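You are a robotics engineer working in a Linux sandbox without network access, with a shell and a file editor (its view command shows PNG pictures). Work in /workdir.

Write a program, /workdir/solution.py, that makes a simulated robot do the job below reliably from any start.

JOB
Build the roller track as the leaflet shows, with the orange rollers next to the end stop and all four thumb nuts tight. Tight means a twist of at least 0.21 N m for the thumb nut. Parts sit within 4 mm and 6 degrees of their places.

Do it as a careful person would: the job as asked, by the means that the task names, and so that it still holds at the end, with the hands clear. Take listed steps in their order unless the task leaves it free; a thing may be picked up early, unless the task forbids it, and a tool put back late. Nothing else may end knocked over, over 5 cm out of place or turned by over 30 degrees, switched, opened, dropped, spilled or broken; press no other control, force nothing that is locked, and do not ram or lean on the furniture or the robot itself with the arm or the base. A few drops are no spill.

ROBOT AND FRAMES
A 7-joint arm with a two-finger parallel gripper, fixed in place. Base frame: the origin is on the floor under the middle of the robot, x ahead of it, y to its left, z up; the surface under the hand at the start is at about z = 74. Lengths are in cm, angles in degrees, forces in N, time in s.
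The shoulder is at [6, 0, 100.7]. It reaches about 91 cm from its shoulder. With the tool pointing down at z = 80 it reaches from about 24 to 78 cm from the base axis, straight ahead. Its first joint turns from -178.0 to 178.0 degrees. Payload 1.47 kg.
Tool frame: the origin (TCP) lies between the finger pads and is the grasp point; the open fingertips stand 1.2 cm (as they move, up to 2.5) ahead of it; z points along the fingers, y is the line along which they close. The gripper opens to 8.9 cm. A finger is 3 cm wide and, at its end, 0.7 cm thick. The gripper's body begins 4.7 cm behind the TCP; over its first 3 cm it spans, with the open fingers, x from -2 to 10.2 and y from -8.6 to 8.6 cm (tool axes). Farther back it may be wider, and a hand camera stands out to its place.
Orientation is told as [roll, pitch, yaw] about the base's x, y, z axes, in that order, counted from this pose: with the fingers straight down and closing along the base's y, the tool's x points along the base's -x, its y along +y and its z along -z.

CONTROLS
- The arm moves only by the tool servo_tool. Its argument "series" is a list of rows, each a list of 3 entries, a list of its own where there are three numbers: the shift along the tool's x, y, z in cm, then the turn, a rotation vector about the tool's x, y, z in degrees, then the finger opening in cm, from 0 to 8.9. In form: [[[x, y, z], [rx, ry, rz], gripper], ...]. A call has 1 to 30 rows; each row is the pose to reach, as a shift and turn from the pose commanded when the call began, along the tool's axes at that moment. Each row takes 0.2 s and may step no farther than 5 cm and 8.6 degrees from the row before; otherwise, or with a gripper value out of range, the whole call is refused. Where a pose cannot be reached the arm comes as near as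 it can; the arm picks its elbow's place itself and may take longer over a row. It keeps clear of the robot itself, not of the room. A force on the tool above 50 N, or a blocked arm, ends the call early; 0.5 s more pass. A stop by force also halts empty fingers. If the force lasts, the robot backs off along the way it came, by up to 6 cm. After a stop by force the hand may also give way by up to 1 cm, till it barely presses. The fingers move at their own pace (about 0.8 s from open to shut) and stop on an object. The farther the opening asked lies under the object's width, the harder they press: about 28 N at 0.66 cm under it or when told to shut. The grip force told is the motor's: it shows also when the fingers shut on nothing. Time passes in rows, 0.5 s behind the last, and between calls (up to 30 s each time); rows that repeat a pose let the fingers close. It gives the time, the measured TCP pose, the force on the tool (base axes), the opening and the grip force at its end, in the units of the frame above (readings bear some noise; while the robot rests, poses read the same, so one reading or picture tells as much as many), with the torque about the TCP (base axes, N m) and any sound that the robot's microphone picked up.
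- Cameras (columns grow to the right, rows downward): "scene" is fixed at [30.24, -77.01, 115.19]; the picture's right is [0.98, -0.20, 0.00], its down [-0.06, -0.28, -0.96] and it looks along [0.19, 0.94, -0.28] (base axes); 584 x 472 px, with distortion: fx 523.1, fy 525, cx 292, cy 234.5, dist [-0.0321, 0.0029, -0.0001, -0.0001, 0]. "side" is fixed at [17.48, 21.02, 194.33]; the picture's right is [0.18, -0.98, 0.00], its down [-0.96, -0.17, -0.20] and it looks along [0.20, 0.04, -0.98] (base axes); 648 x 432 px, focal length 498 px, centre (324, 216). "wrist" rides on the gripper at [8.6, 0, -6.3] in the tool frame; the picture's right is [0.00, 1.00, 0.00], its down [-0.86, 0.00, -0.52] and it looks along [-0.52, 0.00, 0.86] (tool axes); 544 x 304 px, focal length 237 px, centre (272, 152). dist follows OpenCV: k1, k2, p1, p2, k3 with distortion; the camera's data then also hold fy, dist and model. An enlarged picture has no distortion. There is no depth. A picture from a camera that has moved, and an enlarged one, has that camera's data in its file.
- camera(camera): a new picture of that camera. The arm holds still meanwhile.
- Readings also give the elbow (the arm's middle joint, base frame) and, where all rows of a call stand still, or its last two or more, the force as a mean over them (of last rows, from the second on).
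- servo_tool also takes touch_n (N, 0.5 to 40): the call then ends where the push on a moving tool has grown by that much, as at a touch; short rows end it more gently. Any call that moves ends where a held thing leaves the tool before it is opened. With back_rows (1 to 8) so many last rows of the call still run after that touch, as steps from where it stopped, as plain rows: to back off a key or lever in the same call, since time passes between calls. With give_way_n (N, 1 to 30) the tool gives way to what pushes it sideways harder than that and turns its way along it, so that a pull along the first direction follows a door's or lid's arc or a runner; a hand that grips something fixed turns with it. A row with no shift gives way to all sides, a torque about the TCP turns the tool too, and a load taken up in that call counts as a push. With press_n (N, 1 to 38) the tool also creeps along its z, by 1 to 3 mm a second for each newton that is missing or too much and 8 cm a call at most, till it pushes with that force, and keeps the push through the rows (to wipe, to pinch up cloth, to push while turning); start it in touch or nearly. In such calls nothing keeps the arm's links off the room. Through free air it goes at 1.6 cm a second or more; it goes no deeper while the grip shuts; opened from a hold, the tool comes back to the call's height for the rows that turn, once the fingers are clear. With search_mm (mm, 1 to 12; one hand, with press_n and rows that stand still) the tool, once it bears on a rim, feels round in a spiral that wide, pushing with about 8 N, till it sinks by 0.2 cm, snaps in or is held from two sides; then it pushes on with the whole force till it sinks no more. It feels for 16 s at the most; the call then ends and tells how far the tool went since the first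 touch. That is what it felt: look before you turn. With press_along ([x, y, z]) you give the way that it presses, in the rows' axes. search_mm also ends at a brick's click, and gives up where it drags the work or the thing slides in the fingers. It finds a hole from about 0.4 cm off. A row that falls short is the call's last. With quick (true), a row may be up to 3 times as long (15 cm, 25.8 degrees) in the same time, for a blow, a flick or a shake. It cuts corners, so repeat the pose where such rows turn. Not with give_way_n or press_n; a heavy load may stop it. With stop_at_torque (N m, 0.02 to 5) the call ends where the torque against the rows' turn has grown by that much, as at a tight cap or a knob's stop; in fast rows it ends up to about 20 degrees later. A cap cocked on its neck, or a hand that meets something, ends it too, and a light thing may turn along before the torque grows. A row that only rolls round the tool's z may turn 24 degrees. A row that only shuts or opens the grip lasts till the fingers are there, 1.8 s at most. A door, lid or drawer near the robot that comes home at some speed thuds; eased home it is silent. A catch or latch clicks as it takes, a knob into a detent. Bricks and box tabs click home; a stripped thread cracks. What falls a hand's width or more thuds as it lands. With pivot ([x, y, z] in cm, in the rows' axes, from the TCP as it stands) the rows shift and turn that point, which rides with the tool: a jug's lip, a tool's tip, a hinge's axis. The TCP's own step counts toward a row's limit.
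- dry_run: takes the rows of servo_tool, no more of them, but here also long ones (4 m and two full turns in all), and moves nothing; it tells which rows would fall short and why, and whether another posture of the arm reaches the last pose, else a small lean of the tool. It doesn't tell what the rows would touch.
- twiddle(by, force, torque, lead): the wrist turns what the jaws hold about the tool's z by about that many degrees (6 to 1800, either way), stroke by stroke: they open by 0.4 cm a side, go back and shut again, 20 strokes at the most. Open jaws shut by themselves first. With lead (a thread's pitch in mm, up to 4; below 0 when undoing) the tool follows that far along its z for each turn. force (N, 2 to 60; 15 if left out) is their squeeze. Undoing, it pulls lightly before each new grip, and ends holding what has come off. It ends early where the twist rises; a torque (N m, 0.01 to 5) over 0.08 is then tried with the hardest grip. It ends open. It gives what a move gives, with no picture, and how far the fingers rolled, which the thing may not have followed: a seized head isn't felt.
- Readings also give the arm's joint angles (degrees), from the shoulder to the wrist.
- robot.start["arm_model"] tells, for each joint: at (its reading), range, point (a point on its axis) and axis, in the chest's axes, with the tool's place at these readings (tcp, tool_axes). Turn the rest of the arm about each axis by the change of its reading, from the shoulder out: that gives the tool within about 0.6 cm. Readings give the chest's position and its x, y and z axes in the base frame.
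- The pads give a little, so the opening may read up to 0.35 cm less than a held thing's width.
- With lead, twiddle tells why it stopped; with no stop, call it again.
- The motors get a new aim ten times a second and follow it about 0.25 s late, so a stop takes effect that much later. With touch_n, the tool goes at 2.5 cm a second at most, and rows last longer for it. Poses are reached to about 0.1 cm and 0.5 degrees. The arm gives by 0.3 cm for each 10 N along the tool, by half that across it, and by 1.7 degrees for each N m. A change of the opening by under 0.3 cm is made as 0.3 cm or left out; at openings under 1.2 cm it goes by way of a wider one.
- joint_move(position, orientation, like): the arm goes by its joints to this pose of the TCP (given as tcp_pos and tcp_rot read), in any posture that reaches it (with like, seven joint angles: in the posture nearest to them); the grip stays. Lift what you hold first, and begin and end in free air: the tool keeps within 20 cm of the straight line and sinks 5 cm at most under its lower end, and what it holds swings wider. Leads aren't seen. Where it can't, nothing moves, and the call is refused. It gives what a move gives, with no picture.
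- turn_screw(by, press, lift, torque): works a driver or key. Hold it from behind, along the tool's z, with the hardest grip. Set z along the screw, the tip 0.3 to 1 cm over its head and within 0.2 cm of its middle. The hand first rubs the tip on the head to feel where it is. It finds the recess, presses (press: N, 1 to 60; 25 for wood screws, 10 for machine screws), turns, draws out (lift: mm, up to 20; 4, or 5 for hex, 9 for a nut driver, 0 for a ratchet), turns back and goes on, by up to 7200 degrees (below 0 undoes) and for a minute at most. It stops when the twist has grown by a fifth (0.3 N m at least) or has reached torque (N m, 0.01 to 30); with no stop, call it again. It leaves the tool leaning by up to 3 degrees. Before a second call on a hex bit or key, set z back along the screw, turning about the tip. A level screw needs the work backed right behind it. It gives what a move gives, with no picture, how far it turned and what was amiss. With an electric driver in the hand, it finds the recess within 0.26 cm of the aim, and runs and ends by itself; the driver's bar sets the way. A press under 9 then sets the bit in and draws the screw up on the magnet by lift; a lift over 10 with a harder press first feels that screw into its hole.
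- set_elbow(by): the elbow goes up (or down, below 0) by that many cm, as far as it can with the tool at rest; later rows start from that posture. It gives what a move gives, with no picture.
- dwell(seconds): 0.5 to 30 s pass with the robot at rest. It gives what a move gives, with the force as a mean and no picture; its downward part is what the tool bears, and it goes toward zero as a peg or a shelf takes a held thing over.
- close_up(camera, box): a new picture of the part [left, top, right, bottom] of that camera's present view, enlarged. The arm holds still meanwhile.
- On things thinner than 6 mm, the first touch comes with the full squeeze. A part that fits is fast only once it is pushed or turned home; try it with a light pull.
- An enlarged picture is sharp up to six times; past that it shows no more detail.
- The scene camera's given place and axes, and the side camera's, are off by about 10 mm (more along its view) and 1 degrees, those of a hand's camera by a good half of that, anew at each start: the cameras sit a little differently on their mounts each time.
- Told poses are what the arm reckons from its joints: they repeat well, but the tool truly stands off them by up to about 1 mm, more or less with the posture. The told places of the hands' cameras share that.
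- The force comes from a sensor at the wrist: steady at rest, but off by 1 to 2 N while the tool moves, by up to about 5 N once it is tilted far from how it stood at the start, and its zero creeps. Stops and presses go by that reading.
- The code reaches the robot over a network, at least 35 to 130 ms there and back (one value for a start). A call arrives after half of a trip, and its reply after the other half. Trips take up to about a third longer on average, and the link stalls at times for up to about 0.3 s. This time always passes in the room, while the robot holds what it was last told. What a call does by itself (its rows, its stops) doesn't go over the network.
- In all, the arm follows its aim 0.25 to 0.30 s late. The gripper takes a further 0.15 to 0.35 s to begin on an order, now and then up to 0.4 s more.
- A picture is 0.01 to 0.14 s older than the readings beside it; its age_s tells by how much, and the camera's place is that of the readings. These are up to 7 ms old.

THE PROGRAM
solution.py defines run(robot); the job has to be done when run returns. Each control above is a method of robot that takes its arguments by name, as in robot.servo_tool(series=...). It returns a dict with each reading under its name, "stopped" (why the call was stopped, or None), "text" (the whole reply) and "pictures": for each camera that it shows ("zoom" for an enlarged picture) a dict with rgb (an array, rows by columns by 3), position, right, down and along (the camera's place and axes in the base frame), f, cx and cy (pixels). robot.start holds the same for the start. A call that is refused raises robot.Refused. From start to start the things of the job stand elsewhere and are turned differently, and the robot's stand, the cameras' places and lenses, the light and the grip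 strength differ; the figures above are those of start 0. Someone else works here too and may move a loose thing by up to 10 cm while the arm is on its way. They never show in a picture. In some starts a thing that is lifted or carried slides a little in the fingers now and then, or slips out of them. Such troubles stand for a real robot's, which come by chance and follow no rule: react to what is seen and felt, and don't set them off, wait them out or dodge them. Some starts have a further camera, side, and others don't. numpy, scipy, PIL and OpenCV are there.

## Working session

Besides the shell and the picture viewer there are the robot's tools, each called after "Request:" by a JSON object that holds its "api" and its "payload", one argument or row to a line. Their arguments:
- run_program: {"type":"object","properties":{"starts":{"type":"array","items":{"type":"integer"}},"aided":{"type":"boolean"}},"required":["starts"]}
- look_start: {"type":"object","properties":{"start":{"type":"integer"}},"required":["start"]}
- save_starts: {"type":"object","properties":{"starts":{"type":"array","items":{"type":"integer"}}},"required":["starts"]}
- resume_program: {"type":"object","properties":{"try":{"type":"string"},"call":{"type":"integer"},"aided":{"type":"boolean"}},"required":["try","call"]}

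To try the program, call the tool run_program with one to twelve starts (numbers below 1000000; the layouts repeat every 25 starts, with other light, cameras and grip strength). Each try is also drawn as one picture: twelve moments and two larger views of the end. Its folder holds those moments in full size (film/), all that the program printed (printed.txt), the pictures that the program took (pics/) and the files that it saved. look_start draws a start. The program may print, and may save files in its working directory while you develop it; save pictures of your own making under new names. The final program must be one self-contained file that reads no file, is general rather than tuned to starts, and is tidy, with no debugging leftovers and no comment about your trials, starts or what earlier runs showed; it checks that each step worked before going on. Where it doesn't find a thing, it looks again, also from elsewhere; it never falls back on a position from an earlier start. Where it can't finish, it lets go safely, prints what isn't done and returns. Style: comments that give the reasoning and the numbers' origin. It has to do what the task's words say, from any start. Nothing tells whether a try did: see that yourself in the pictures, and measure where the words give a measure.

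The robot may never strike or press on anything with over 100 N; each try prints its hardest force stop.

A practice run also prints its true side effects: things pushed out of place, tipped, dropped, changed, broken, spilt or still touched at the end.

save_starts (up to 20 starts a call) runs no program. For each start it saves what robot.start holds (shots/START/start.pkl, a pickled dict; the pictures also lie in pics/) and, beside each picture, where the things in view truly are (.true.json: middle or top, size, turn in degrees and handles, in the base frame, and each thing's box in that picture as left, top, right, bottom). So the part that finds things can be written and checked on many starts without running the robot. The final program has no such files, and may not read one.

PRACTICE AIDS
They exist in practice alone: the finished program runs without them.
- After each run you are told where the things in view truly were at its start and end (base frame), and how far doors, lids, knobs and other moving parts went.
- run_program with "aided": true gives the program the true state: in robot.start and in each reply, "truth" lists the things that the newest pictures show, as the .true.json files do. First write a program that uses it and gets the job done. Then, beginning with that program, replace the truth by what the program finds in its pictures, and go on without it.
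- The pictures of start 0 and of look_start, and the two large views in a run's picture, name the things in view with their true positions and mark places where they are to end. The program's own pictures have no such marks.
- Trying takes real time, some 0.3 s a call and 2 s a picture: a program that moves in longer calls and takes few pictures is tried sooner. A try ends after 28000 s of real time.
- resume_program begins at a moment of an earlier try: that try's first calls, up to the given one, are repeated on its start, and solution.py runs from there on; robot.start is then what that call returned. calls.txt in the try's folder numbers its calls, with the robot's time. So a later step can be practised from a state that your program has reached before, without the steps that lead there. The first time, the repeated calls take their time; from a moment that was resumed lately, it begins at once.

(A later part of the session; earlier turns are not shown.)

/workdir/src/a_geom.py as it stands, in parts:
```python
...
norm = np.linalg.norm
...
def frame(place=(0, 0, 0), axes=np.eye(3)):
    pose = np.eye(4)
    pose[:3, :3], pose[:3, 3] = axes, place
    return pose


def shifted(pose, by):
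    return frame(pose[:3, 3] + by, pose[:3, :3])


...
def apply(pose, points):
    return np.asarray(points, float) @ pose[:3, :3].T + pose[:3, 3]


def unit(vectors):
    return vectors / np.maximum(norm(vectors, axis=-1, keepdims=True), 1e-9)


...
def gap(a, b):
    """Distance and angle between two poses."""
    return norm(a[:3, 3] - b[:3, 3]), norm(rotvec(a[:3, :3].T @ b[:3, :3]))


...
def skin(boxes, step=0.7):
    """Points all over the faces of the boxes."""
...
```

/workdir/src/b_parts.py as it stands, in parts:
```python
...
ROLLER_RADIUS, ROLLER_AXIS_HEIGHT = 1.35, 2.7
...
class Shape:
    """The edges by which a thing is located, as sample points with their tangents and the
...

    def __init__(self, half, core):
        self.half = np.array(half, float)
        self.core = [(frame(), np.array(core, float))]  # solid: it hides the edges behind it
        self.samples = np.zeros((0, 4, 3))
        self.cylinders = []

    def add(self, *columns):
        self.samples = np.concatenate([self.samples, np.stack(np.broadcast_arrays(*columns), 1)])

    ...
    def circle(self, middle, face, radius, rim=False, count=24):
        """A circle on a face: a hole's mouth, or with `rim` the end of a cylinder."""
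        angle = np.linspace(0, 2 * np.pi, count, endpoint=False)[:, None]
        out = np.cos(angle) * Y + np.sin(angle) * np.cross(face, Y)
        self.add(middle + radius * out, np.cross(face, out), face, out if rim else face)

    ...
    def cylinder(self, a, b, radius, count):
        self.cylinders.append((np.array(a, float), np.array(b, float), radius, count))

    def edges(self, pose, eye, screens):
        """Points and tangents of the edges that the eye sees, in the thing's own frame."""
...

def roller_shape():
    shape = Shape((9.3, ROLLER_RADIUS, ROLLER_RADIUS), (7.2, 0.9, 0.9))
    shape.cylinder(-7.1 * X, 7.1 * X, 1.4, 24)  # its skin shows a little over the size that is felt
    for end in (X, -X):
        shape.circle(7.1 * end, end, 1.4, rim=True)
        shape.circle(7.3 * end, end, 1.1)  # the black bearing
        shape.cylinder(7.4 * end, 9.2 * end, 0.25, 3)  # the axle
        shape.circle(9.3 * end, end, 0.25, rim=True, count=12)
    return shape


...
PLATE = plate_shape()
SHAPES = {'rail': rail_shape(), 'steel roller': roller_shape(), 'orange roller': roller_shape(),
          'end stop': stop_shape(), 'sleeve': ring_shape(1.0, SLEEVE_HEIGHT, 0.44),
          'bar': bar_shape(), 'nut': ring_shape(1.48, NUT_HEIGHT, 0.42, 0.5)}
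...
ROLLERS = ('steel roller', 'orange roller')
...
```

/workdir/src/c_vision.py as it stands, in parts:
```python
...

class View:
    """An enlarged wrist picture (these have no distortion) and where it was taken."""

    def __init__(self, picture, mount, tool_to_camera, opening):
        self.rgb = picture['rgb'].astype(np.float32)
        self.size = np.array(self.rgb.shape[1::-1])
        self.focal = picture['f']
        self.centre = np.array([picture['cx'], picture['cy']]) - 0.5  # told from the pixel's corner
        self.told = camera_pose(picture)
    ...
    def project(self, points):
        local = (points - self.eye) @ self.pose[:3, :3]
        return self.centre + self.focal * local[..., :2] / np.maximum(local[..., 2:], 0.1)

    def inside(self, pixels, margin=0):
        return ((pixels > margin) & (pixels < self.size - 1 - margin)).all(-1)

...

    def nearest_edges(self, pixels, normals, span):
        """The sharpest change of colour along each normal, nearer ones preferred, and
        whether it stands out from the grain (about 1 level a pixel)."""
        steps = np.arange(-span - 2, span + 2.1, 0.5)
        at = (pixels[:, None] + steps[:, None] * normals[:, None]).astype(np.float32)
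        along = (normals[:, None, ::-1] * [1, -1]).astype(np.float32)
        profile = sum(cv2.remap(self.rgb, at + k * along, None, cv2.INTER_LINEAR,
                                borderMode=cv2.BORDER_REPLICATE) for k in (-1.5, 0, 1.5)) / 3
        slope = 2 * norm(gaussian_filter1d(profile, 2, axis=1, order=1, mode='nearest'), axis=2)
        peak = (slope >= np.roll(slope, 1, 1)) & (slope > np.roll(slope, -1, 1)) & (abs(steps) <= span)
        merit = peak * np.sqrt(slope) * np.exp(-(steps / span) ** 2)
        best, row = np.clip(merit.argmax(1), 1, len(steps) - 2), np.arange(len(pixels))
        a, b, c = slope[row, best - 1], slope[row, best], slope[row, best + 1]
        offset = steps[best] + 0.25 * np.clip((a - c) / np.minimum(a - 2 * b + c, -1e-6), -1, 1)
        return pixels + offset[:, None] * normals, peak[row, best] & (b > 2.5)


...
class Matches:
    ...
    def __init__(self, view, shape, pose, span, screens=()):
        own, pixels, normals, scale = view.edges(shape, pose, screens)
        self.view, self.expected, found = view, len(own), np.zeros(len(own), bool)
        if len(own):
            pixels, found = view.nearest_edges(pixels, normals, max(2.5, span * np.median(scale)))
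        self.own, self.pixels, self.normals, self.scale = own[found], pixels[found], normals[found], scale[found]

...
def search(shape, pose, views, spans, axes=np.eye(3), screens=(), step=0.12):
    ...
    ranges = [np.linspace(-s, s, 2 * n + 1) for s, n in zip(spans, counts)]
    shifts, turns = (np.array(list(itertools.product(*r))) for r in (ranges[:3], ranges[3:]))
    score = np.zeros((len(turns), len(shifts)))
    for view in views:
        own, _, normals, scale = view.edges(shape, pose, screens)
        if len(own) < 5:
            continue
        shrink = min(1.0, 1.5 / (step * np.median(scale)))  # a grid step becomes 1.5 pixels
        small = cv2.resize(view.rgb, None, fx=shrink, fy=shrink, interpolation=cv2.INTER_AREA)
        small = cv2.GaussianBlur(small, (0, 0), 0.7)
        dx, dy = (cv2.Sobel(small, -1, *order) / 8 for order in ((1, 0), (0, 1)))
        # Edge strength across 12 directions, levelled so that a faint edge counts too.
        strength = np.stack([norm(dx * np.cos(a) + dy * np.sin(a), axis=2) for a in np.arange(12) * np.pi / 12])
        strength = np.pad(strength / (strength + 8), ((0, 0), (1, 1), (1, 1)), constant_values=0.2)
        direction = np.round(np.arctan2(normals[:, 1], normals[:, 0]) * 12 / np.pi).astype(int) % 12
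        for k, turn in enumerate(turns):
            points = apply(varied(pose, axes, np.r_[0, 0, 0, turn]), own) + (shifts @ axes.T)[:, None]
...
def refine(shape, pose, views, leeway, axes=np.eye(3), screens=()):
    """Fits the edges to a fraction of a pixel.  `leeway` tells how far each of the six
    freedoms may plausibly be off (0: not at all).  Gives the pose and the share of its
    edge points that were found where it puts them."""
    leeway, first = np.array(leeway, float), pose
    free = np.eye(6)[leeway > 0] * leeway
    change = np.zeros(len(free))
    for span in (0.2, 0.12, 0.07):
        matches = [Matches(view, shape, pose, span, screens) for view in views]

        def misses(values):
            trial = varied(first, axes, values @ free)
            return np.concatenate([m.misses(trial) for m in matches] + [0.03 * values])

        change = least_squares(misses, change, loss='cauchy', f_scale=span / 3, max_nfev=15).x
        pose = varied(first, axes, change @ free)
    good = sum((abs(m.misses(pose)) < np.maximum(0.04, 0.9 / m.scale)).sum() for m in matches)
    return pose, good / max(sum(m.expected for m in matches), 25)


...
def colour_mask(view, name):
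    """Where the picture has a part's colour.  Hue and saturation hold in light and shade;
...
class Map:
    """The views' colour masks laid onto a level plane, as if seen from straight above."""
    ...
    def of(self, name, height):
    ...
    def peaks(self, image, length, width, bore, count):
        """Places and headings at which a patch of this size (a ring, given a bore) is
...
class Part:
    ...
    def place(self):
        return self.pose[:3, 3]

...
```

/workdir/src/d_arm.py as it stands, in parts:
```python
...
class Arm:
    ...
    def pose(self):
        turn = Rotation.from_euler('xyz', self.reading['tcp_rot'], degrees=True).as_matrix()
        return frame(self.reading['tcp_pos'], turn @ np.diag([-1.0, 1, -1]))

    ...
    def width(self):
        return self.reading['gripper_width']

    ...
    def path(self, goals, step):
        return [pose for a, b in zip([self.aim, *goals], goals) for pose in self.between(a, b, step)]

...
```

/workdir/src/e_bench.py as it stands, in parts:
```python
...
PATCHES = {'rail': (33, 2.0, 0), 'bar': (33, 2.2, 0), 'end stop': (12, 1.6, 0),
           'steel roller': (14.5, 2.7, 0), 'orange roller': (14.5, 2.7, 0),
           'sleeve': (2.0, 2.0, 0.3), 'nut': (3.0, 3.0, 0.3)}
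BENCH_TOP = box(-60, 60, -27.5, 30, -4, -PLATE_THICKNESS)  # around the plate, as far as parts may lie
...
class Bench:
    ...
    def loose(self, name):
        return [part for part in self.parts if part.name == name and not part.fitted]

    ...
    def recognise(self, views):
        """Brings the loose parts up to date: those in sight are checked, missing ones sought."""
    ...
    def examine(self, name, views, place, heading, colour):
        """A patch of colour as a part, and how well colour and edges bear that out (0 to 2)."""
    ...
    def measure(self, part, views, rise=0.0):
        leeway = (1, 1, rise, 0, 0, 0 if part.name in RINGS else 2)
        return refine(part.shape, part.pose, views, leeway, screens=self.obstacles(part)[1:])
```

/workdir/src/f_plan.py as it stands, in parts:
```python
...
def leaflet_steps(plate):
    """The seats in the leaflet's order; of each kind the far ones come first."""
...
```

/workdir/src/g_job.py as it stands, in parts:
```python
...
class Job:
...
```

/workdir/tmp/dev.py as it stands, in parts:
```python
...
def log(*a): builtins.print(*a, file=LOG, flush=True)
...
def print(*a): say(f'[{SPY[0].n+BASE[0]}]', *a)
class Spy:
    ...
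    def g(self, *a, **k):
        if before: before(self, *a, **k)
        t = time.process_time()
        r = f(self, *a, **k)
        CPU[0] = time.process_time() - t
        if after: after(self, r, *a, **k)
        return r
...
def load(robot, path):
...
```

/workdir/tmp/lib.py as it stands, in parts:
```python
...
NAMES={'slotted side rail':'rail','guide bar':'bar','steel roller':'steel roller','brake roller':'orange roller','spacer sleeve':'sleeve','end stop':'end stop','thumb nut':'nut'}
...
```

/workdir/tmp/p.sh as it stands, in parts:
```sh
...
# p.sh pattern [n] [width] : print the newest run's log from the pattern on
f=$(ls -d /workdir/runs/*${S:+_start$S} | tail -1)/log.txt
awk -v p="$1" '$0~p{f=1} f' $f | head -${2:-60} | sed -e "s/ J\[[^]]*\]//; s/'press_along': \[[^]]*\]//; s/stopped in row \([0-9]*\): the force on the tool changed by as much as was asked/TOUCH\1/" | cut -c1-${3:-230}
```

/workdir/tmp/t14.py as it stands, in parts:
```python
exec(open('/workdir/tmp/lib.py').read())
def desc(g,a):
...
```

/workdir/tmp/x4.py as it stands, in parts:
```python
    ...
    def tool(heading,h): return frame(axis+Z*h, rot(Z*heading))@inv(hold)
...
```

View /workdir/tmp/g.png

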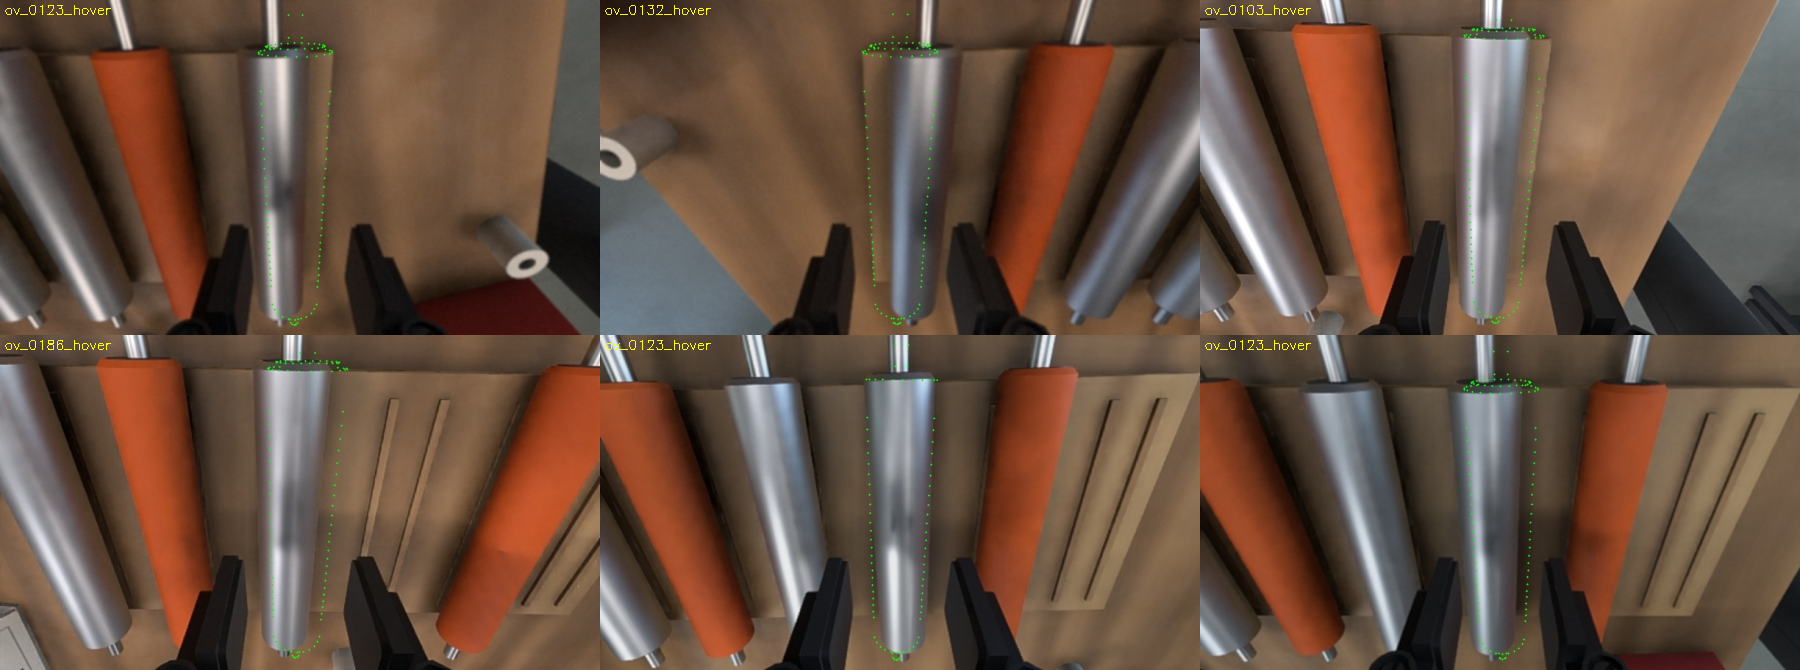

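```bash
cd /workdir/runs && sed -n '95,103p' 029_start4/calls.txt | cut -c1-200; cat 029_start4/pics/047_zoom.json | head -c 700; echo; ls ../shots | head -30 | tr '\n' ' '; ls ../shots/4 ../shots/4/pics; cat ../tmp/lib.py | head -40; nproc
```

```text
95 180.3 s servo_tool
96 180.3 s close_up
97 185.4 s servo_tool
98 185.5 s close_up
99 185.5 s close_up
100 185.6 s close_up
101 185.7 s close_up
102 189.4 s servo_tool
103 191.0 s servo_tool
{"position": [72.55, 21.99, 118.74], "right": [0.0005, -1.0, 0.0007], "down": [-1.0, -0.0005, 0.0015], "along": [-0.0015, -0.0007, -1.0], "f": 455.4, "cx": 523.0, "cy": 292.3, "age_s": 0.042}
0 1 10 11 2 3 4 5 6 7 8 9 ../shots/4:
pics
start.pkl

../shots/4/pics:
000_scene.json
000_scene.png
000_scene.true.json
000_side.json
000_side.png
000_side.true.json
000_wrist.json
000_wrist.png
000_wrist.true.json
import pickle,sys,time,glob,json,os
sys.path.insert(0,'/workdir/tmp'); from show import grid
for f in sorted(glob.glob('/workdir/src/[a-y]_*.py')): exec(open(f).read())
np.set_printoptions(suppress=True,precision=2,linewidth=170)
def unpack(d):
    v=View.__new__(View); v.__dict__.update(d); v.rgb=v.rgb.astype(np.float32); return v
NAMES={'slotted side rail':'rail','guide bar':'bar','steel roller':'steel roller','brake roller':'orange roller','spacer sleeve':'sleeve','end stop':'end stop','thumb nut':'nut'}
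class Fake:
    def __init__(s,i): s.start=pickle.load(open(f'/workdir/shots/{i}/start.pkl','rb'))
def survey(i):
    f=sorted(glob.glob(f'/workdir/runs/*_start{i}/survey.pkl'))[-1]
    s=pickle.load(open(f,'rb')); s['views']=[unpack(d) for d in s['views']]; return s
2
```

```bash
cd /workdir && cat > tmp/rep.py <<'E'
exec(open('/workdir/tmp/lib.py').read())
import re
class Replay:
    def __init__(s, run):
        s.dir = '/workdir/runs/' + run; s.i = int(run.split('start')[1])
        calls = [l.split() for l in open(s.dir + '/calls.txt') if l[0].isdigit()]
        ups = [int(c[0]) for c in calls if c[3] == 'close_up']
        pics = sorted(glob.glob(s.dir + '/pics/*_zoom.png'), key=lambda f: int(os.path.basename(f).split('_')[0]))
        assert len(ups) == len(pics), (len(ups), len(pics))
        s.pics = dict(zip(ups, pics)); s.log = open(s.dir + '/log.txt').read().split('\n')
        s.width = {int(m[1]): float(m[2]) for l in s.log if (m := re.match(r'  #(\d+) .* w([\d.]+) g', l))}
        s.states = [(s.log[k-1].split('[')[0][5:].strip(), int(l.split()[1])) for k, l in enumerate(s.log) if l.startswith('STATE')]
        s.truth = {}
        for f in glob.glob(f'/workdir/shots/{s.i % 25}/pics/*.true.json'):
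            T = json.load(open(f)); T = T if isinstance(T, list) else T['things']
            for t in T:
                if t['name'] in NAMES: s.truth[tuple(t['centre'])] = t
    def job(s, n):
        d = pickle.load(open(f'{s.dir}/state_{n}.pkl', 'rb'))
        class R: start = d['start']
        job = Job(R()); job.arm.__dict__.update(d['arm']); b = job.bench
        b.plate, b.level, b.grooves = d['plate'], d['level'], d['grooves']
        for p in d['parts']:
            b.parts.append(Part(p['name'], p['pose'])); b.parts[-1].__dict__.update(p)
        job.seats = leaflet_steps(b.plate); s.arm = job.arm
        return job
    def view(s, n):
        p = json.load(open(s.pics[n][:-3] + 'json')); p['rgb'] = cv2.imread(s.pics[n])[..., ::-1]
        return View(p, s.arm.mount, s.arm.tool_to_camera, s.width[max(k for k in s.width if k < n)])
    def after(s, n, count): return [s.view(k) for k in sorted(s.pics) if k > n][:count] if 0 else [s.view(k) for k in [k for k in sorted(s.pics) if k > n][:count]]
    def true(s, name, place):
        T = [np.array(t['centre']) for t in s.truth.values() if NAMES[t['name']] == name]
        return min(T, key=lambda c: norm(c - place))
def draw(view, shape, pose, scale=1.5):
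    im = cv2.resize(view.rgb.astype(np.uint8), None, fx=scale, fy=scale)
    for p in view.edges(shape, pose, [])[1]: cv2.circle(im, tuple(((p + 0.5) * scale).astype(int)), 1, (0, 255, 0), -1)
    return im
def show(ims, cols=2, out='/workdir/tmp/g.png'):
    ims = list(ims); h, w = ims[0].shape[:2]; ims = [cv2.resize(i, (w, h)) for i in ims]
    ims += [np.zeros_like(ims[0])] * (-len(ims) % cols)
    cv2.imwrite(out, np.vstack([np.hstack(ims[k:k+cols]) for k in range(0, len(ims), cols)])[..., ::-1])
E
cat > tmp/t20.py <<'E'
exec(open('/workdir/tmp/rep.py').read())
ims=[]
for run,n in (('029_start4',96),('029_start10',117)):
    r=Replay(run); job=r.job(n); b=job.bench
    known=min(b.loose('steel roller'), key=lambda part: norm(part.place - job.arm.shoulder))
    views=r.after(n,4); print(known.place, r.true('steel roller',known.place)-known.place, b.measure(known,views)[1])
    b.parts.remove(known)
    corners = apply(b.plate, skin([BENCH_TOP], 999)); plan = Map(views, corners.min(0), corners.max(0))
    name='steel roller'; im=plan.of(name,b.level+2.15)
    for pk in plan.peaks(im,*PATCHES[name],10):
        m,p=b.examine(name,views,*pk); print(np.round(pk[0],1),pk[1],round(pk[2],2),round(m,2),p.place, b.measure(p,views)[1])
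    big=np.vstack([np.hstack([draw(views[k],known.shape,known.pose,1) for k in ks]) for ks in ((0,2),(1,3))]); ims.append(big)
    mk=np.vstack([np.hstack([colour_mask(views[k],name) for k in ks]) for ks in ((0,2),(1,3))]); ims.append(cv2.cvtColor((mk*255).astype(np.uint8),cv2.COLOR_GRAY2RGB))
show([cv2.resize(i,None,fx=.85,fy=.85) for i in ims])
E
python3 tmp/t20.py
```

```text
[ 49.31 -53.42  76.11] [0.09 0.02 0.09] 0.6293103448275862
[ 65.5 -51. ] 99.31034482758622 0.94 0 [ 65.51 -51.02  76.11] 0.6065573770491803
[ 60.1 -51.8] 99.31034482758622 0.93 0 [ 60.11 -51.82  76.11] 0.7701149425287356
[ 49.1 -53.4] 99.31034482758622 0.92 0.0 [ 49.05 -53.46  76.11] 0.30357142857142855
[ 76.3 -47.6] 99.31034482758622 0.85 0 [ 76.31 -47.62  76.11] 0.13043478260869565
[ 67.1 -25.4] 128.27586206896552 0.58 0.0 [ 66.63 -25.84  76.11] 0.12244897959183673
[ 66.7 -30.8] 0.0 0.48 0.0 [ 65.57 -30.26  76.11] 0.4519230769230769
[ 46.9 -73.8] 0.0 0.43 0.0 [ 47.29 -74.15  76.11] 0.4
[ 47.71 -29.31  76.17] [0.09 0.11 0.03] 0.7
[ 47.7 -29.6] 95.17241379310346 0.95 0.0 [ 48.09 -29.2   76.17] 0.3235294117647059
[ 64.1 -27.4] 95.17241379310346 0.93 0 [ 64.08 -27.39  76.17] 0.5166666666666667
[ 52.9 -28.6] 95.17241379310346 0.9 0 [ 52.88 -28.59  76.17] 0.48
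[56.5  4.6] 140.6896551724138 0.55 0.0 [55.    4.87 76.17] 0.10638297872340426
[ 31.1 -40.2] 91.0344827586207 0.53 0.0 [ 30.72 -39.29  76.17] 0.33783783783783783
[ 45.9 -53.8] 0.0 0.52 0.0 [ 46.54 -54.09  76.17] 0.37142857142857144
[52.7  2.6] 91.0344827586207 0.52 0.0 [52.13  1.05 76.17] 0.1724137931034483
[ 30.9 -23.8] 177.93103448275863 0.51 0 [ 30.88 -23.79  76.17] 0.203125
[ 55.7 -10.8] 0.0 0.46 0.0 [ 56.13 -10.89  76.17] 0.3953488372093023
[ 76.5 -14.8] 95.17241379310346 0.43 0 [ 76.48 -14.79  76.17] 0.0
```

View /workdir/tmp/g.png

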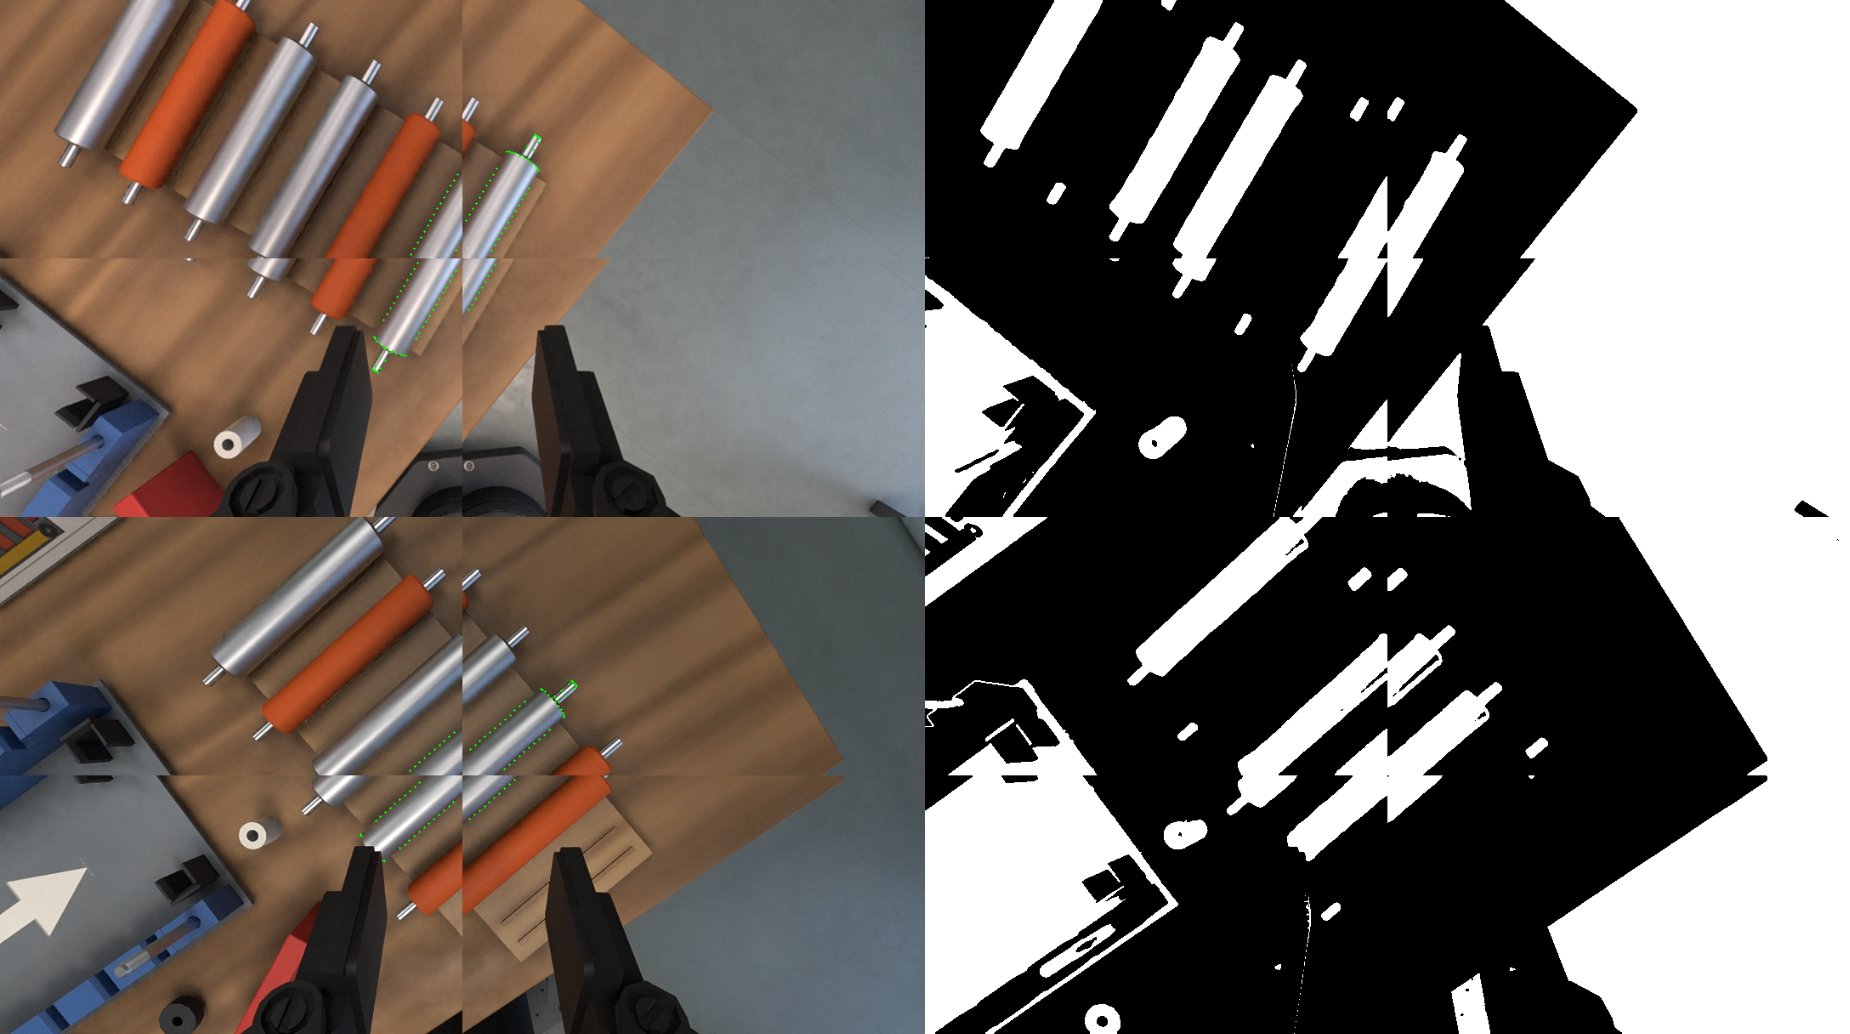

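```bash
cd /workdir && python3 - <<'E'
s=open('src/c_vision.py').read()
s=s.replace('''    def nearest_edges(self, pixels, normals, span):''','''    def layers(self, shape):
        """The picture in which a shape's edges are sought.  Bright steel has strong highlights
        and a faint outline, but it stands out from the wood by having no tint."""
        if not shape.shiny:
            return self.rgb
        tint = (self.rgb[..., 0] - self.rgb[..., 2]) / (self.rgb.max(2) + 20)
        return np.dstack([SHINE * self.rgb, TINT * tint]).astype(np.float32)

    def nearest_edges(self, layers, pixels, normals, span):''')
s=s.replace("cv2.remap(self.rgb, at + k * along","cv2.remap(layers, at + k * along")
s=s.replace("view.nearest_edges(pixels, normals, max(2.5, span * np.median(scale)))","view.nearest_edges(view.layers(shape), pixels, normals, max(2.5, span * np.median(scale)))")
s=s.replace("small = cv2.resize(view.rgb, None","small = cv2.resize(view.layers(shape), None")
s=s.replace("class View:","SHINE, TINT = 0.4, 255\nclass View:")
open('src/c_vision.py','w').write(s)
s=open('src/b_parts.py').read()
s=s.replace('''    def __init__(self, half, core):
        self.half = np.array(half, float)
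''','''    def __init__(self, half, core, shiny=False):
        self.half, self.shiny = np.array(half, float), shiny
''').replace("def roller_shape():","def roller_shape(shiny):").replace("(7.2, 0.9, 0.9))","(7.2, 0.9, 0.9), shiny)")
s=s.replace("'steel roller': roller_shape(), 'orange roller': roller_shape(),","'steel roller': roller_shape(True), 'orange roller': roller_shape(False),")
open('src/b_parts.py','w').write(s)
E
cat > tmp/t21.py <<'E'
exec(open('/workdir/tmp/rep.py').read())
name='steel roller'; data=[]
for i in (0,1,2,4,5,7,9,10,11):
    r=Replay(f'029_start{i}'); seen=set()
    for nm,n in r.states:
        if nm!=name: continue
        job=r.job(n); b=job.bench
        if not b.loose(name): continue
        known=min(b.loose(name), key=lambda part: norm(part.place - job.arm.shoulder))
        key=tuple(np.round(known.place[:2]/3))
        if key in seen: continue
        seen.add(key); views=r.after(n,7); b.parts.remove(known)
        corners = apply(b.plate, skin([BENCH_TOP], 999)); plan = Map(views[:4], corners.min(0), corners.max(0))
        pk=min(plan.peaks(plan.of(name,b.level+2.15),*PATCHES[name],10), key=lambda p: norm(p[0]-known.place[:2]))
        data.append((i,n,b,known,views,pk,r.true(name,known.place)))
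print(len(data))
for SHINE,TINT in ((1,0),(0.4,255),(0.25,255),(0.6,300)):
    out=[]
    for i,n,b,known,views,pk,true in data:
        m,p=b.examine(name,views[:4],*pk); q=b.measure(p,views[:4])[1]
        e=(p.place-true)@p.pose[:3,:3]
        hv=views[4]; ph,qh=b.measure(p,[hv]) if norm(hv.tool[:3,3]-true)<9 else (p.pose,np.nan)
        out.append([abs(e[0]),abs(e[1]),q,qh,gap(ph,p.pose)[0]])
    out=np.array(out); print(SHINE,TINT,'along',np.sort(out[:,0])[-3:],'across',np.sort(out[:,1])[-5:],'q',np.sort(out[:,2])[:4],np.median(out[:,2]).round(2),'qh',np.sort(out[:,3])[:4],np.nanmedian(out[:,3]).round(2),np.sort(out[:,4])[-3:])
E
time python3 tmp/t21.py
```

```text
25
1 0 along [0.17 0.18 0.19] across [0.37 0.51 0.54 0.61 0.93] q [0.3  0.32 0.33 0.44] 0.57 qh [0.4  0.4  0.41 0.44] 0.71 [0.23 0.24 0.26]
0.4 255 along [0.16 0.17 0.21] across [0.22 0.23 0.29 0.34 0.43] q [0.31 0.4  0.43 0.43] 0.51 qh [0.3  0.36 0.46 0.5 ] 0.67 [0.18 0.18 0.2 ]
0.25 255 along [0.16 0.17 0.19] across [0.22 0.23 0.23 0.33 0.38] q [0.38 0.39 0.42 0.45] 0.52 qh [0.33 0.34 0.47 0.56] 0.65 [0.16 0.18 0.2 ]
0.6 300 along [0.16 0.18 0.21] across [0.2  0.27 0.31 0.34 0.36] q [0.41 0.43 0.44 0.47] 0.55 qh [0.36 0.57 0.59 0.6 ] 0.72 [0.16 0.21 0.24]
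real	1m19.804s
user	1m17.597s
sys	0m2.407s
```

```bash
cd /workdir && cat > tmp/t22.py <<'E'
exec(open('/workdir/tmp/t21.py').read().split("print(len(data))")[0])
pickle.dump([(i,n,known.pose,views,true) for i,n,b,known,views,pk,true in data],open('/tmp/steel.pkl','wb')) if 0 else 0
import matplotlib; matplotlib.use('Agg')
E
python3 -c "import matplotlib" 2>&1; cat > tmp/t22.py <<'E'
exec(open('/workdir/tmp/t21.py').read().split("print(len(data))")[0])
SHINE,TINT=0.5,300
ims=[]
for i,n,b,known,views,pk,true in data:
    m,p=b.examine(name,views[:4],*pk); q=b.measure(p,views[:4])[1]
    e=(p.place-true)@p.pose[:3,:3]; e0=(known.place-true)@p.pose[:3,:3]
    if abs(e[1])>0.2 or q<0.46:
        print(i,n,e,e0,round(q,2))
        pose=frame(true,known.pose[:3,:3])
        # rectified strip through the axis, facing the eye
        v=views[0]; ax=pose[:3,0]; side=unit(np.cross(ax,v.eye-true))
        u,w=np.meshgrid(np.arange(-10.5,10.5,0.03),np.arange(-2.4,2.4,0.03)); pts=true+u[...,None]*ax+w[...,None]*side
        im=np.zeros((*u.shape,4),np.float32)
        for v in views[:4]:
            px=v.project(pts).astype(np.float32); ins=v.inside(px,2)
            im[ins]=cv2.remap(np.dstack([v.rgb,v.layers(p.shape)[...,3]]),px,None,cv2.INTER_CUBIC)[ins]
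        a=np.clip(im[...,:3],0,255).astype(np.uint8).copy(); t=cv2.cvtColor(np.clip(im[...,3]*1.3+60,0,255).astype(np.uint8),cv2.COLOR_GRAY2RGB)
        for g in (a,t):
            for y in (-1.35,1.35): g[int((y+2.4)/0.03),::8]=(0,255,0)
        ims+=[a,t]
show(ims[:14])
E
python3 tmp/t22.py
```

```text
Traceback (most recent call last):
  File "<string>", line 1, in <module>
    import matplotlib
ModuleNotFoundError: No module named 'matplotlib'
0 98 [-0.02  0.41 -0.06] [-0.11  0.16 -0.06] 0.3
1 97 [ 0.07  0.3  -0.07] [ 0.06  0.02 -0.07] 0.49
2 163 [-0.13  0.19 -0.07] [-0.11  0.08 -0.07] 0.4
4 245 [-0.03  0.26 -0.09] [-0.    0.03 -0.09] 0.48
7 138 [-0.16 -0.13 -0.07] [-0.19  0.   -0.07] 0.43
7 156 [-0.14 -0.15 -0.07] [-0.17  0.01 -0.07] 0.41
9 161 [ 0.13  0.03 -0.  ] [ 0.09 -0.09 -0.  ] 0.43
9 179 [ 0.12 -0.23 -0.  ] [ 0.04 -0.09 -0.  ] 0.46
9 207 [ 0.21  0.29 -0.  ] [ 0.09 -0.1  -0.  ] 0.46
10 117 [-0.06  0.35 -0.03] [-0.1   0.11 -0.03] 0.51
```

View /workdir/tmp/g.png

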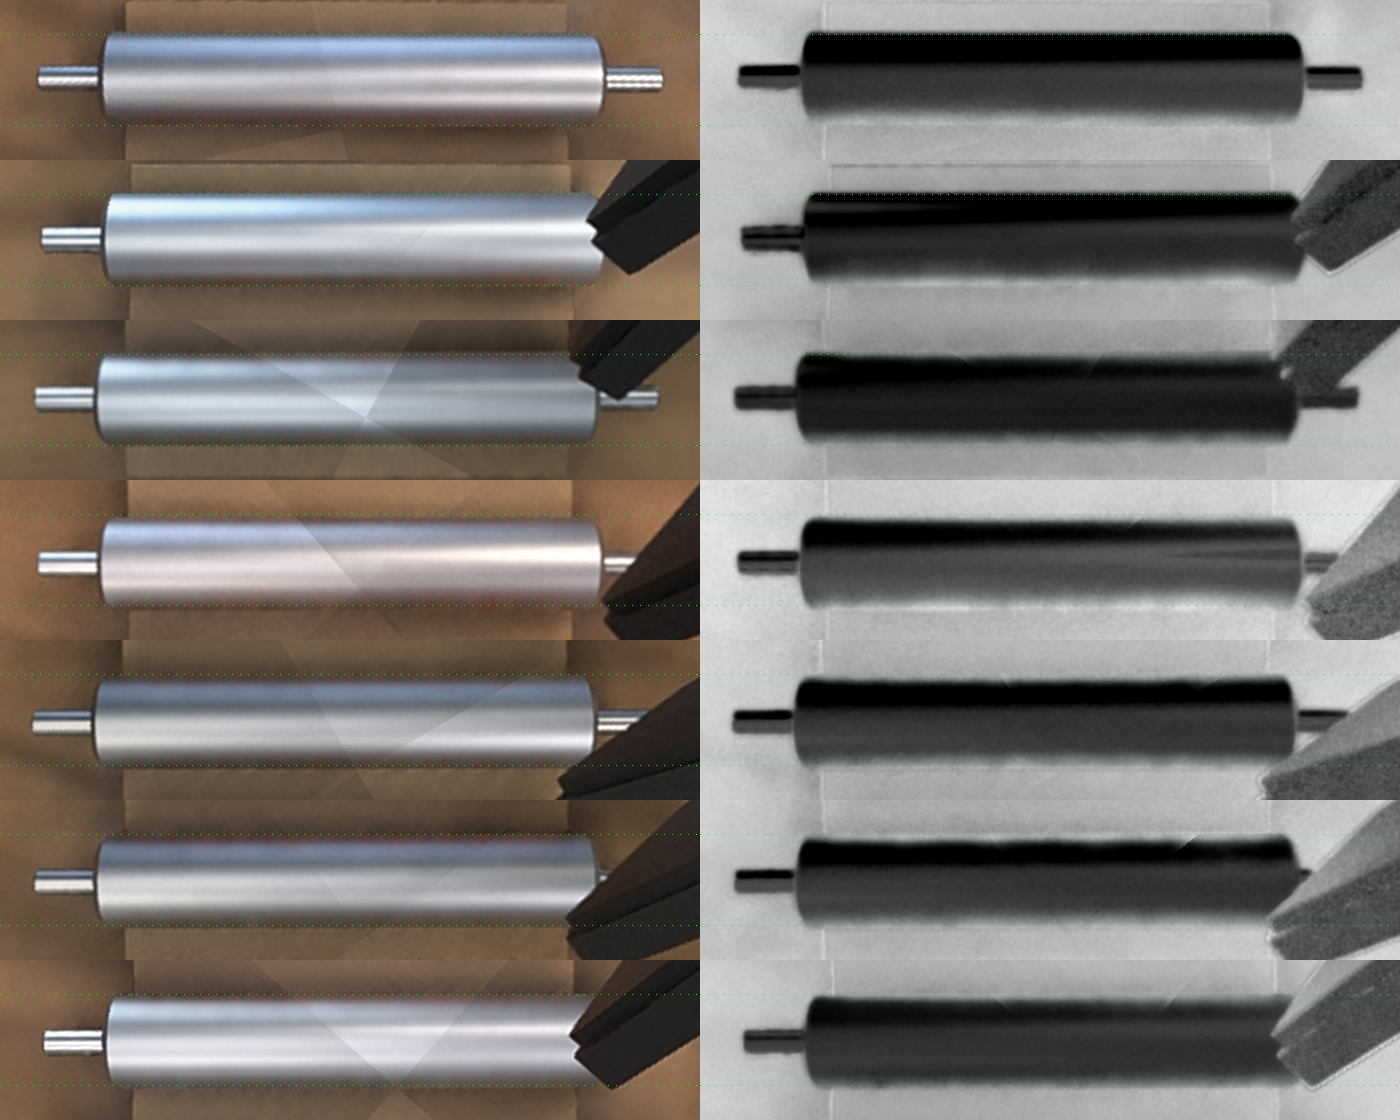

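```bash
cd /workdir && cat > tmp/t23.py <<'E'
exec(open('/workdir/tmp/t21.py').read().split("print(len(data))")[0])
def mk(R,r,na,nb,rims):
    shape = Shape((9.3, ROLLER_RADIUS, ROLLER_RADIUS), (7.2, 0.9, 0.9), True)
    shape.cylinder(-7.1 * X, 7.1 * X, R, nb)
    for end in (X, -X):
        if rims&1: shape.circle(7.1 * end, end, 1.4, rim=True)
        if rims&2: shape.circle(7.3 * end, end, 1.1)
        if rims&4: shape.circle(7.45 * end, end, 1.15, rim=True)
        shape.cylinder(7.5 * end, 9.2 * end, r, na)
        shape.circle(9.3 * end, end, r, rim=True, count=12)
    return shape
SHINE,TINT=0.5,300
for args in ((1.27,0.31,8,16,3),(1.27,0.31,8,16,4),(1.27,0.31,8,16,2),(1.32,0.31,8,16,4),(1.27,0.28,8,16,4)):
    SHAPES[name]=mk(*args); out=[]
    for i,n,b,known,views,pk,true in data:
        m,p=b.examine(name,views[:4],*pk); q=b.measure(p,views[:4])[1]
        e=(p.place-true)@p.pose[:3,:3]; e0=(p.place-known.place)@p.pose[:3,:3]
        hv=views[4]; ph,qh=b.measure(p,[hv]) if norm(hv.tool[:3,3]-true)<9 else (p.pose,np.nan)
        out.append([abs(e[0]),abs(e[1]),q,qh,gap(ph,p.pose)[0]])
    out=np.array(out); print(args,'along',np.sort(out[:,0])[-3:],'across',np.sort(out[:,1])[-4:],'q',np.sort(out[:,2])[:3],np.median(out[:,2]).round(2),'qh',np.sort(out[:,3])[:3],np.nanmedian(out[:,3]).round(2),np.sort(out[:,4])[-3:],flush=True)
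E
time python3 tmp/t23.py
```

```text
(1.27, 0.31, 8, 16, 3) along [0.16 0.16 0.18] across [0.12 0.13 0.14 0.16] q [0.46 0.48 0.49] 0.65 qh [0.39 0.44 0.46] 0.54 [0.11 0.15 0.19]
(1.27, 0.31, 8, 16, 4) along [0.31 0.36 0.39] across [0.13 0.14 0.16 0.25] q [0.38 0.41 0.43] 0.59 qh [0.43 0.45 0.5 ] 0.55 [0.14 0.16 0.2 ]
(1.27, 0.31, 8, 16, 2) along [0.18 0.2  0.26] across [0.13 0.13 0.14 0.16] q [0.46 0.47 0.47] 0.68 qh [0.41 0.42 0.44] 0.56 [0.14 0.2  0.27]
(1.32, 0.31, 8, 16, 4) along [0.31 0.37 0.39] across [0.12 0.13 0.16 0.22] q [0.35 0.41 0.43] 0.58 qh [0.43 0.48 0.49] 0.57 [0.15 0.15 0.22]
(1.27, 0.28, 8, 16, 4) along [0.3  0.31 0.36] across [0.14 0.14 0.15 0.16] q [0.36 0.39 0.42] 0.56 qh [0.43 0.46 0.47] 0.53 [0.13 0.15 0.2 ]
real	1m26.957s
user	1m24.815s
sys	0m2.495s
```

```bash
cd /workdir && python3 - <<'E'
s=open('src/c_vision.py').read()
s=s.replace("SHINE, TINT = 0.4, 255\n","").replace("[SHINE * self.rgb, TINT * tint]","[0.5 * self.rgb, 300 * tint]")
s=s.replace('''    change = np.zeros(len(free))
    for span in (0.2, 0.12, 0.07):
''','''    change, blur = np.zeros(len(free)), 0.09 if shape.shiny else 0.04
    for span in np.array([0.16, 0.08, 0.03]) + blur:
''').replace("np.maximum(0.04, 0.9 / m.scale)","np.maximum(blur, 0.9 / m.scale)")
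open('src/c_vision.py','w').write(s)
s=open('src/b_parts.py').read()
s=s.replace('''    shape.cylinder(-7.1 * X, 7.1 * X, 1.4, 24)  # its skin shows a little over the size that is felt
''','''    # An orange skin shows a little over the size that is felt; steel mirrors the bench at its outline.
    shape.cylinder(-7.1 * X, 7.1 * X, 1.28 if shiny else 1.4, 16)
''').replace('''        shape.cylinder(7.4 * end, 9.2 * end, 0.25, 3)  # the axle
        shape.circle(9.3 * end, end, 0.25, rim=True, count=12)''','''        shape.cylinder(7.5 * end, 9.2 * end, 0.3, 8)  # the axle
        shape.circle(9.3 * end, end, 0.3, rim=True, count=12)''')
open('src/b_parts.py','w').write(s)
E
cat > tmp/t24.py <<'E'
exec(open('/workdir/tmp/rep.py').read())
from collections import defaultdict
res=defaultdict(list)
for i in (0,1,2,4,5,7,9,10,11):
    r=Replay(f'029_start{i}'); seen=set()
    for k,(name,n) in enumerate(r.states):
        if name not in ROLLERS: continue
        job=r.job(n); b=job.bench
        if not b.loose(name): continue
        known=min(b.loose(name), key=lambda part: norm(part.place - job.arm.shoulder))
        key=tuple(np.round(known.place[:2]/3))
        if key not in seen:
            seen.add(key); views=r.after(n,5); b.parts.remove(known); true=r.true(name,known.place)
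            b.recognise(views[:4]); P=[p for p in b.loose(name) if norm(p.place-true)<1.5]
            if not P: print('MISSED',i,n); continue
            p=P[0]; e=(p.place-true)@p.pose[:3,:3]; res[name,'along'].append(-abs(e[0])); res[name,'across'].append(-abs(e[1])); res[name,'q'].append(b.measure(p,views[:4])[1])
            if norm(views[4].tool[:3,3]-true)<9:
                ph,qh=b.measure(p,views[4:]); res[name,'qh'].append(qh); res[name,'dh'].append(-gap(ph,p.pose)[0])
        if k+1<len(r.states):
            n2=r.states[k+1][1]; j2=r.job(n2); new=[p for p in j2.bench.parts if p.fitted and not any(o.fitted and norm(o.place-p.place)<0.1 for o in b.parts)]
            if new and n2 in r.pics:
                v=r.view(n2); ps,qs=j2.bench.measure(new[0],[v],rise=1); res[name,'qs'].append(qs); res[name,'ds'].append(-gap(ps,new[0].pose)[0])
                new[0].pose=shifted(new[0].pose,j2.bench.plate[:3,0]*0.8); res[name,'qneg'].append(-j2.bench.measure(new[0],[v],rise=1)[1])
for k,v in sorted(res.items()): print(k,len(v),np.sort(v)[:4],np.median(v).round(2))
E
time python3 tmp/t24.py
```

```text
('orange roller', 'across') 8 [-0.06 -0.06 -0.06 -0.03] -0.03
('orange roller', 'along') 8 [-0.13 -0.12 -0.12 -0.11] -0.1
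('orange roller', 'dh') 8 [-0.16 -0.08 -0.08 -0.05] -0.04
('orange roller', 'ds') 8 [-0.25 -0.24 -0.14 -0.12] -0.11
('orange roller', 'q') 8 [0.69 0.77 0.77 0.78] 0.79
('orange roller', 'qh') 8 [0.7  0.72 0.73 0.75] 0.76
('orange roller', 'qneg') 8 [-0.39 -0.35 -0.32 -0.27] -0.27
('orange roller', 'qs') 8 [0.75 0.77 0.8  0.84] 0.84
('steel roller', 'across') 25 [-0.15 -0.14 -0.13 -0.13] -0.06
('steel roller', 'along') 25 [-0.18 -0.17 -0.16 -0.15] -0.06
('steel roller', 'dh') 21 [-0.16 -0.16 -0.12 -0.11] -0.06
('steel roller', 'ds') 20 [-1.2  -0.69 -0.22 -0.17] -0.14
('steel roller', 'q') 25 [0.61 0.63 0.65 0.7 ] 0.78
('steel roller', 'qh') 21 [0.61 0.63 0.65 0.65] 0.77
('steel roller', 'qneg') 20 [-0.57 -0.56 -0.55 -0.55] -0.51
('steel roller', 'qs') 20 [0.54 0.58 0.67 0.67] 0.75
real	1m11.468s
user	1m10.383s
sys	0m1.444s
```

```bash
cd /workdir && for s in 1 5 8 9 0; do echo "== $s"; grep -m1 -B4 'fell short' runs/029_start$s/log.txt | cut -c1-330 ; done
```

```text
== 1
PLAN steel roller at [38.02 -2.94  1.35] p-5 tip[-0.06  0.   -0.73] r0/0 sw124/-3 o3.9000000000000004 cpu1.7
  #131 t257 servo 30  p[36.6  -4.33 16.85] F[0.4, -0.2, -0.2] M[0.03, 0.04, 0.01] w3.88 g0.0 J[135, -72, -125, 19, -45, 95, -77] out of reach, approached as far as the arm can: row 17 (row 17: the arm is stretched; short by 0.3 cm and 3.0 degrees)
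  #132 t258 servo 1  p[36.61 -4.35 16.88] F[0.5, -0.4, 0.0] M[0.05, 0.07, 0.02] w3.88 g0.0 J[135, -72, -125, 19, -45, 95, -77] 
  #133 t260 servo 10  p[36.66 -4.12 14.83] F[0.2, 0.1, -0.2] M[-0.03, 0.03, 0.0] w3.88 g0.0 J[136, -72, -129, 21, -44, 93, -86] out of reach, approached as far as the arm can: row 2 (row 2: the arm is stretched; short by 0.7 cm and 3.0 degrees)
SAY [133] the arm fell short
== 5
  #123 t232 servo 20  p[-35.94  -0.1   34.15] F[0.2, -0.5, -0.2] M[0.07, -0.03, 0.05] w0.72 g0.1 J[154, -22, -113, 93, -45, 58, 53] 
  #128 t236 servo 16  p[-31.9  -20.97  34.15] F[0.1, 0.1, -0.3] M[0.01, -0.04, -0.01] w0.72 g0.1 J[165, 41, -137, 133, 17, 51, 20] 
  #133 t240 servo 19  p[ -2.79 -22.76  34.15] F[-0.2, -0.6, 0.1] M[0.1, -0.06, 0.04] w0.72 g0.0 J[160, 49, -176, 147, 15, 52, -23] out of reach, approached as far as the arm can: row 13 (row 13: the arm would meet the robot's body; short by 2.9 cm and 0.0 degrees)
  #134 t241 servo 4  p[ -2.69 -22.78  34.16] F[-0.2, -0.4, 0.0] M[0.07, -0.06, 0.04] w0.72 g0.1 J[160, 49, -176, 147, 15, 52, -23] out of reach, approached as far as the arm can: row 1 (row 1: the arm would meet the robot's body; short by 2.7 cm and 0.0 degrees)
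SAY [134] the arm fell short
== 8
  #112 t206 servo 16  p[-32.04 -21.03  34.12] F[0.2, -0.6, 0.8] M[0.09, 0.09, 0.04] w0.71 g0.0 J[160, 31, -122, 121, 8, 51, 37] 
  #117 t211 servo 19  p[ -0.05 -22.96  34.22] F[0.1, -0.1, 0.5] M[0.02, 0.06, 0.0] w0.71 g0.1 J[162, 53, -166, 148, 18, 54, -13] 
  #122 t214 servo 19  p[  7.29 -22.54  34.22] F[0.5, -0.2, 0.2] M[0.03, 0.08, 0.01] w0.71 g0.0 J[159, 48, -175, 147, 15, 52, -23] out of reach, approached as far as the arm can: row 6 (row 6: the arm would meet the robot's body; short by 2.3 cm and 0.0 degrees)
  #123 t214 servo 11  p[  7.45 -22.53  34.23] F[0.3, -0.3, 0.1] M[0.05, 0.05, 0.02] w0.71 g0.1 J[159, 48, -175, 147, 15, 52, -23] out of reach, approached as far as the arm can: row 1 (row 1: the arm would meet the robot's body; short by 3.0 cm and 0.0 degrees)
SAY [123] the arm fell short
== 9
RECOGNISE 19 cpu0.3
PLAN sleeve at [-35.45  10.45   0.7 ] p5 tip[ 0.16  0.   -0.36] r0/0 sw-6/26 o3.2 cpu0.6
  #347 t650 servo 18  p[-35.32   8.59  14.69] F[-0.1, -0.1, 0.0] M[0.0, -0.04, 0.01] w3.16 g0.1 J[175, -76, -92, 48, -81, 94, 28] out of reach, approached as far as the arm can: row 11 (row 11: joint 1 at its end (1 is at the shoulder); short by 1.5 cm and 0.0 degrees)
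  #348 t651 servo 6  p[-35.39   9.79   7.82] F[0.0, 0.1, -0.2] M[0.0, 0.0, 0.02] w3.16 g0.1 J[176, -84, -89, 48, -89, 90, 28] out of reach, approached as far as the arm can: row 3 (row 3: joint 1 at its end (1 is at the shoulder); short by 0.9 cm and 0.0 degrees)
SAY [348] the arm fell short
== 0
  #463 t832 servo 4  p[-23.71 -20.21   1.99] F[0.5, 0.2, 0.1] M[-0.03, 0.09, -0.01] w2.77 g28.2 J[160, -49, -98, 144, -68, 54, 55] 
INSPECT nut [-0.04 -0.06  0.04] [-0.37 -0.13 -0.  ] q0.92 TRUE[-0.24 -0.07  0.01] yaw127.0 tilt1
  #465 t836 servo 24  p[-14.96   3.53  13.46] F[0.4, 0.1, -0.2] M[-0.01, 0.06, -0.01] w2.77 g28.1 J[175, -68, -92, 92, -68, 87, 42] out of reach, approached as far as the arm can: row 17 (row 17: joint 1 at its end (1 is at the shoulder); short by 0.7 cm and 0.0 degrees)
  #466 t837 servo 5  p[-14.9    3.49  13.34] F[0.1, 0.1, -0.2] M[-0.02, 0.03, -0.01] w2.77 g28.2 J[175, -68, -92, 92, -68, 87, 42] out of reach, approached as far as the arm can: row 1 (row 1: joint 1 at its end (1 is at the shoulder); short by 2.5 cm and 0.0 degrees)
SAY [466] the arm fell short
```

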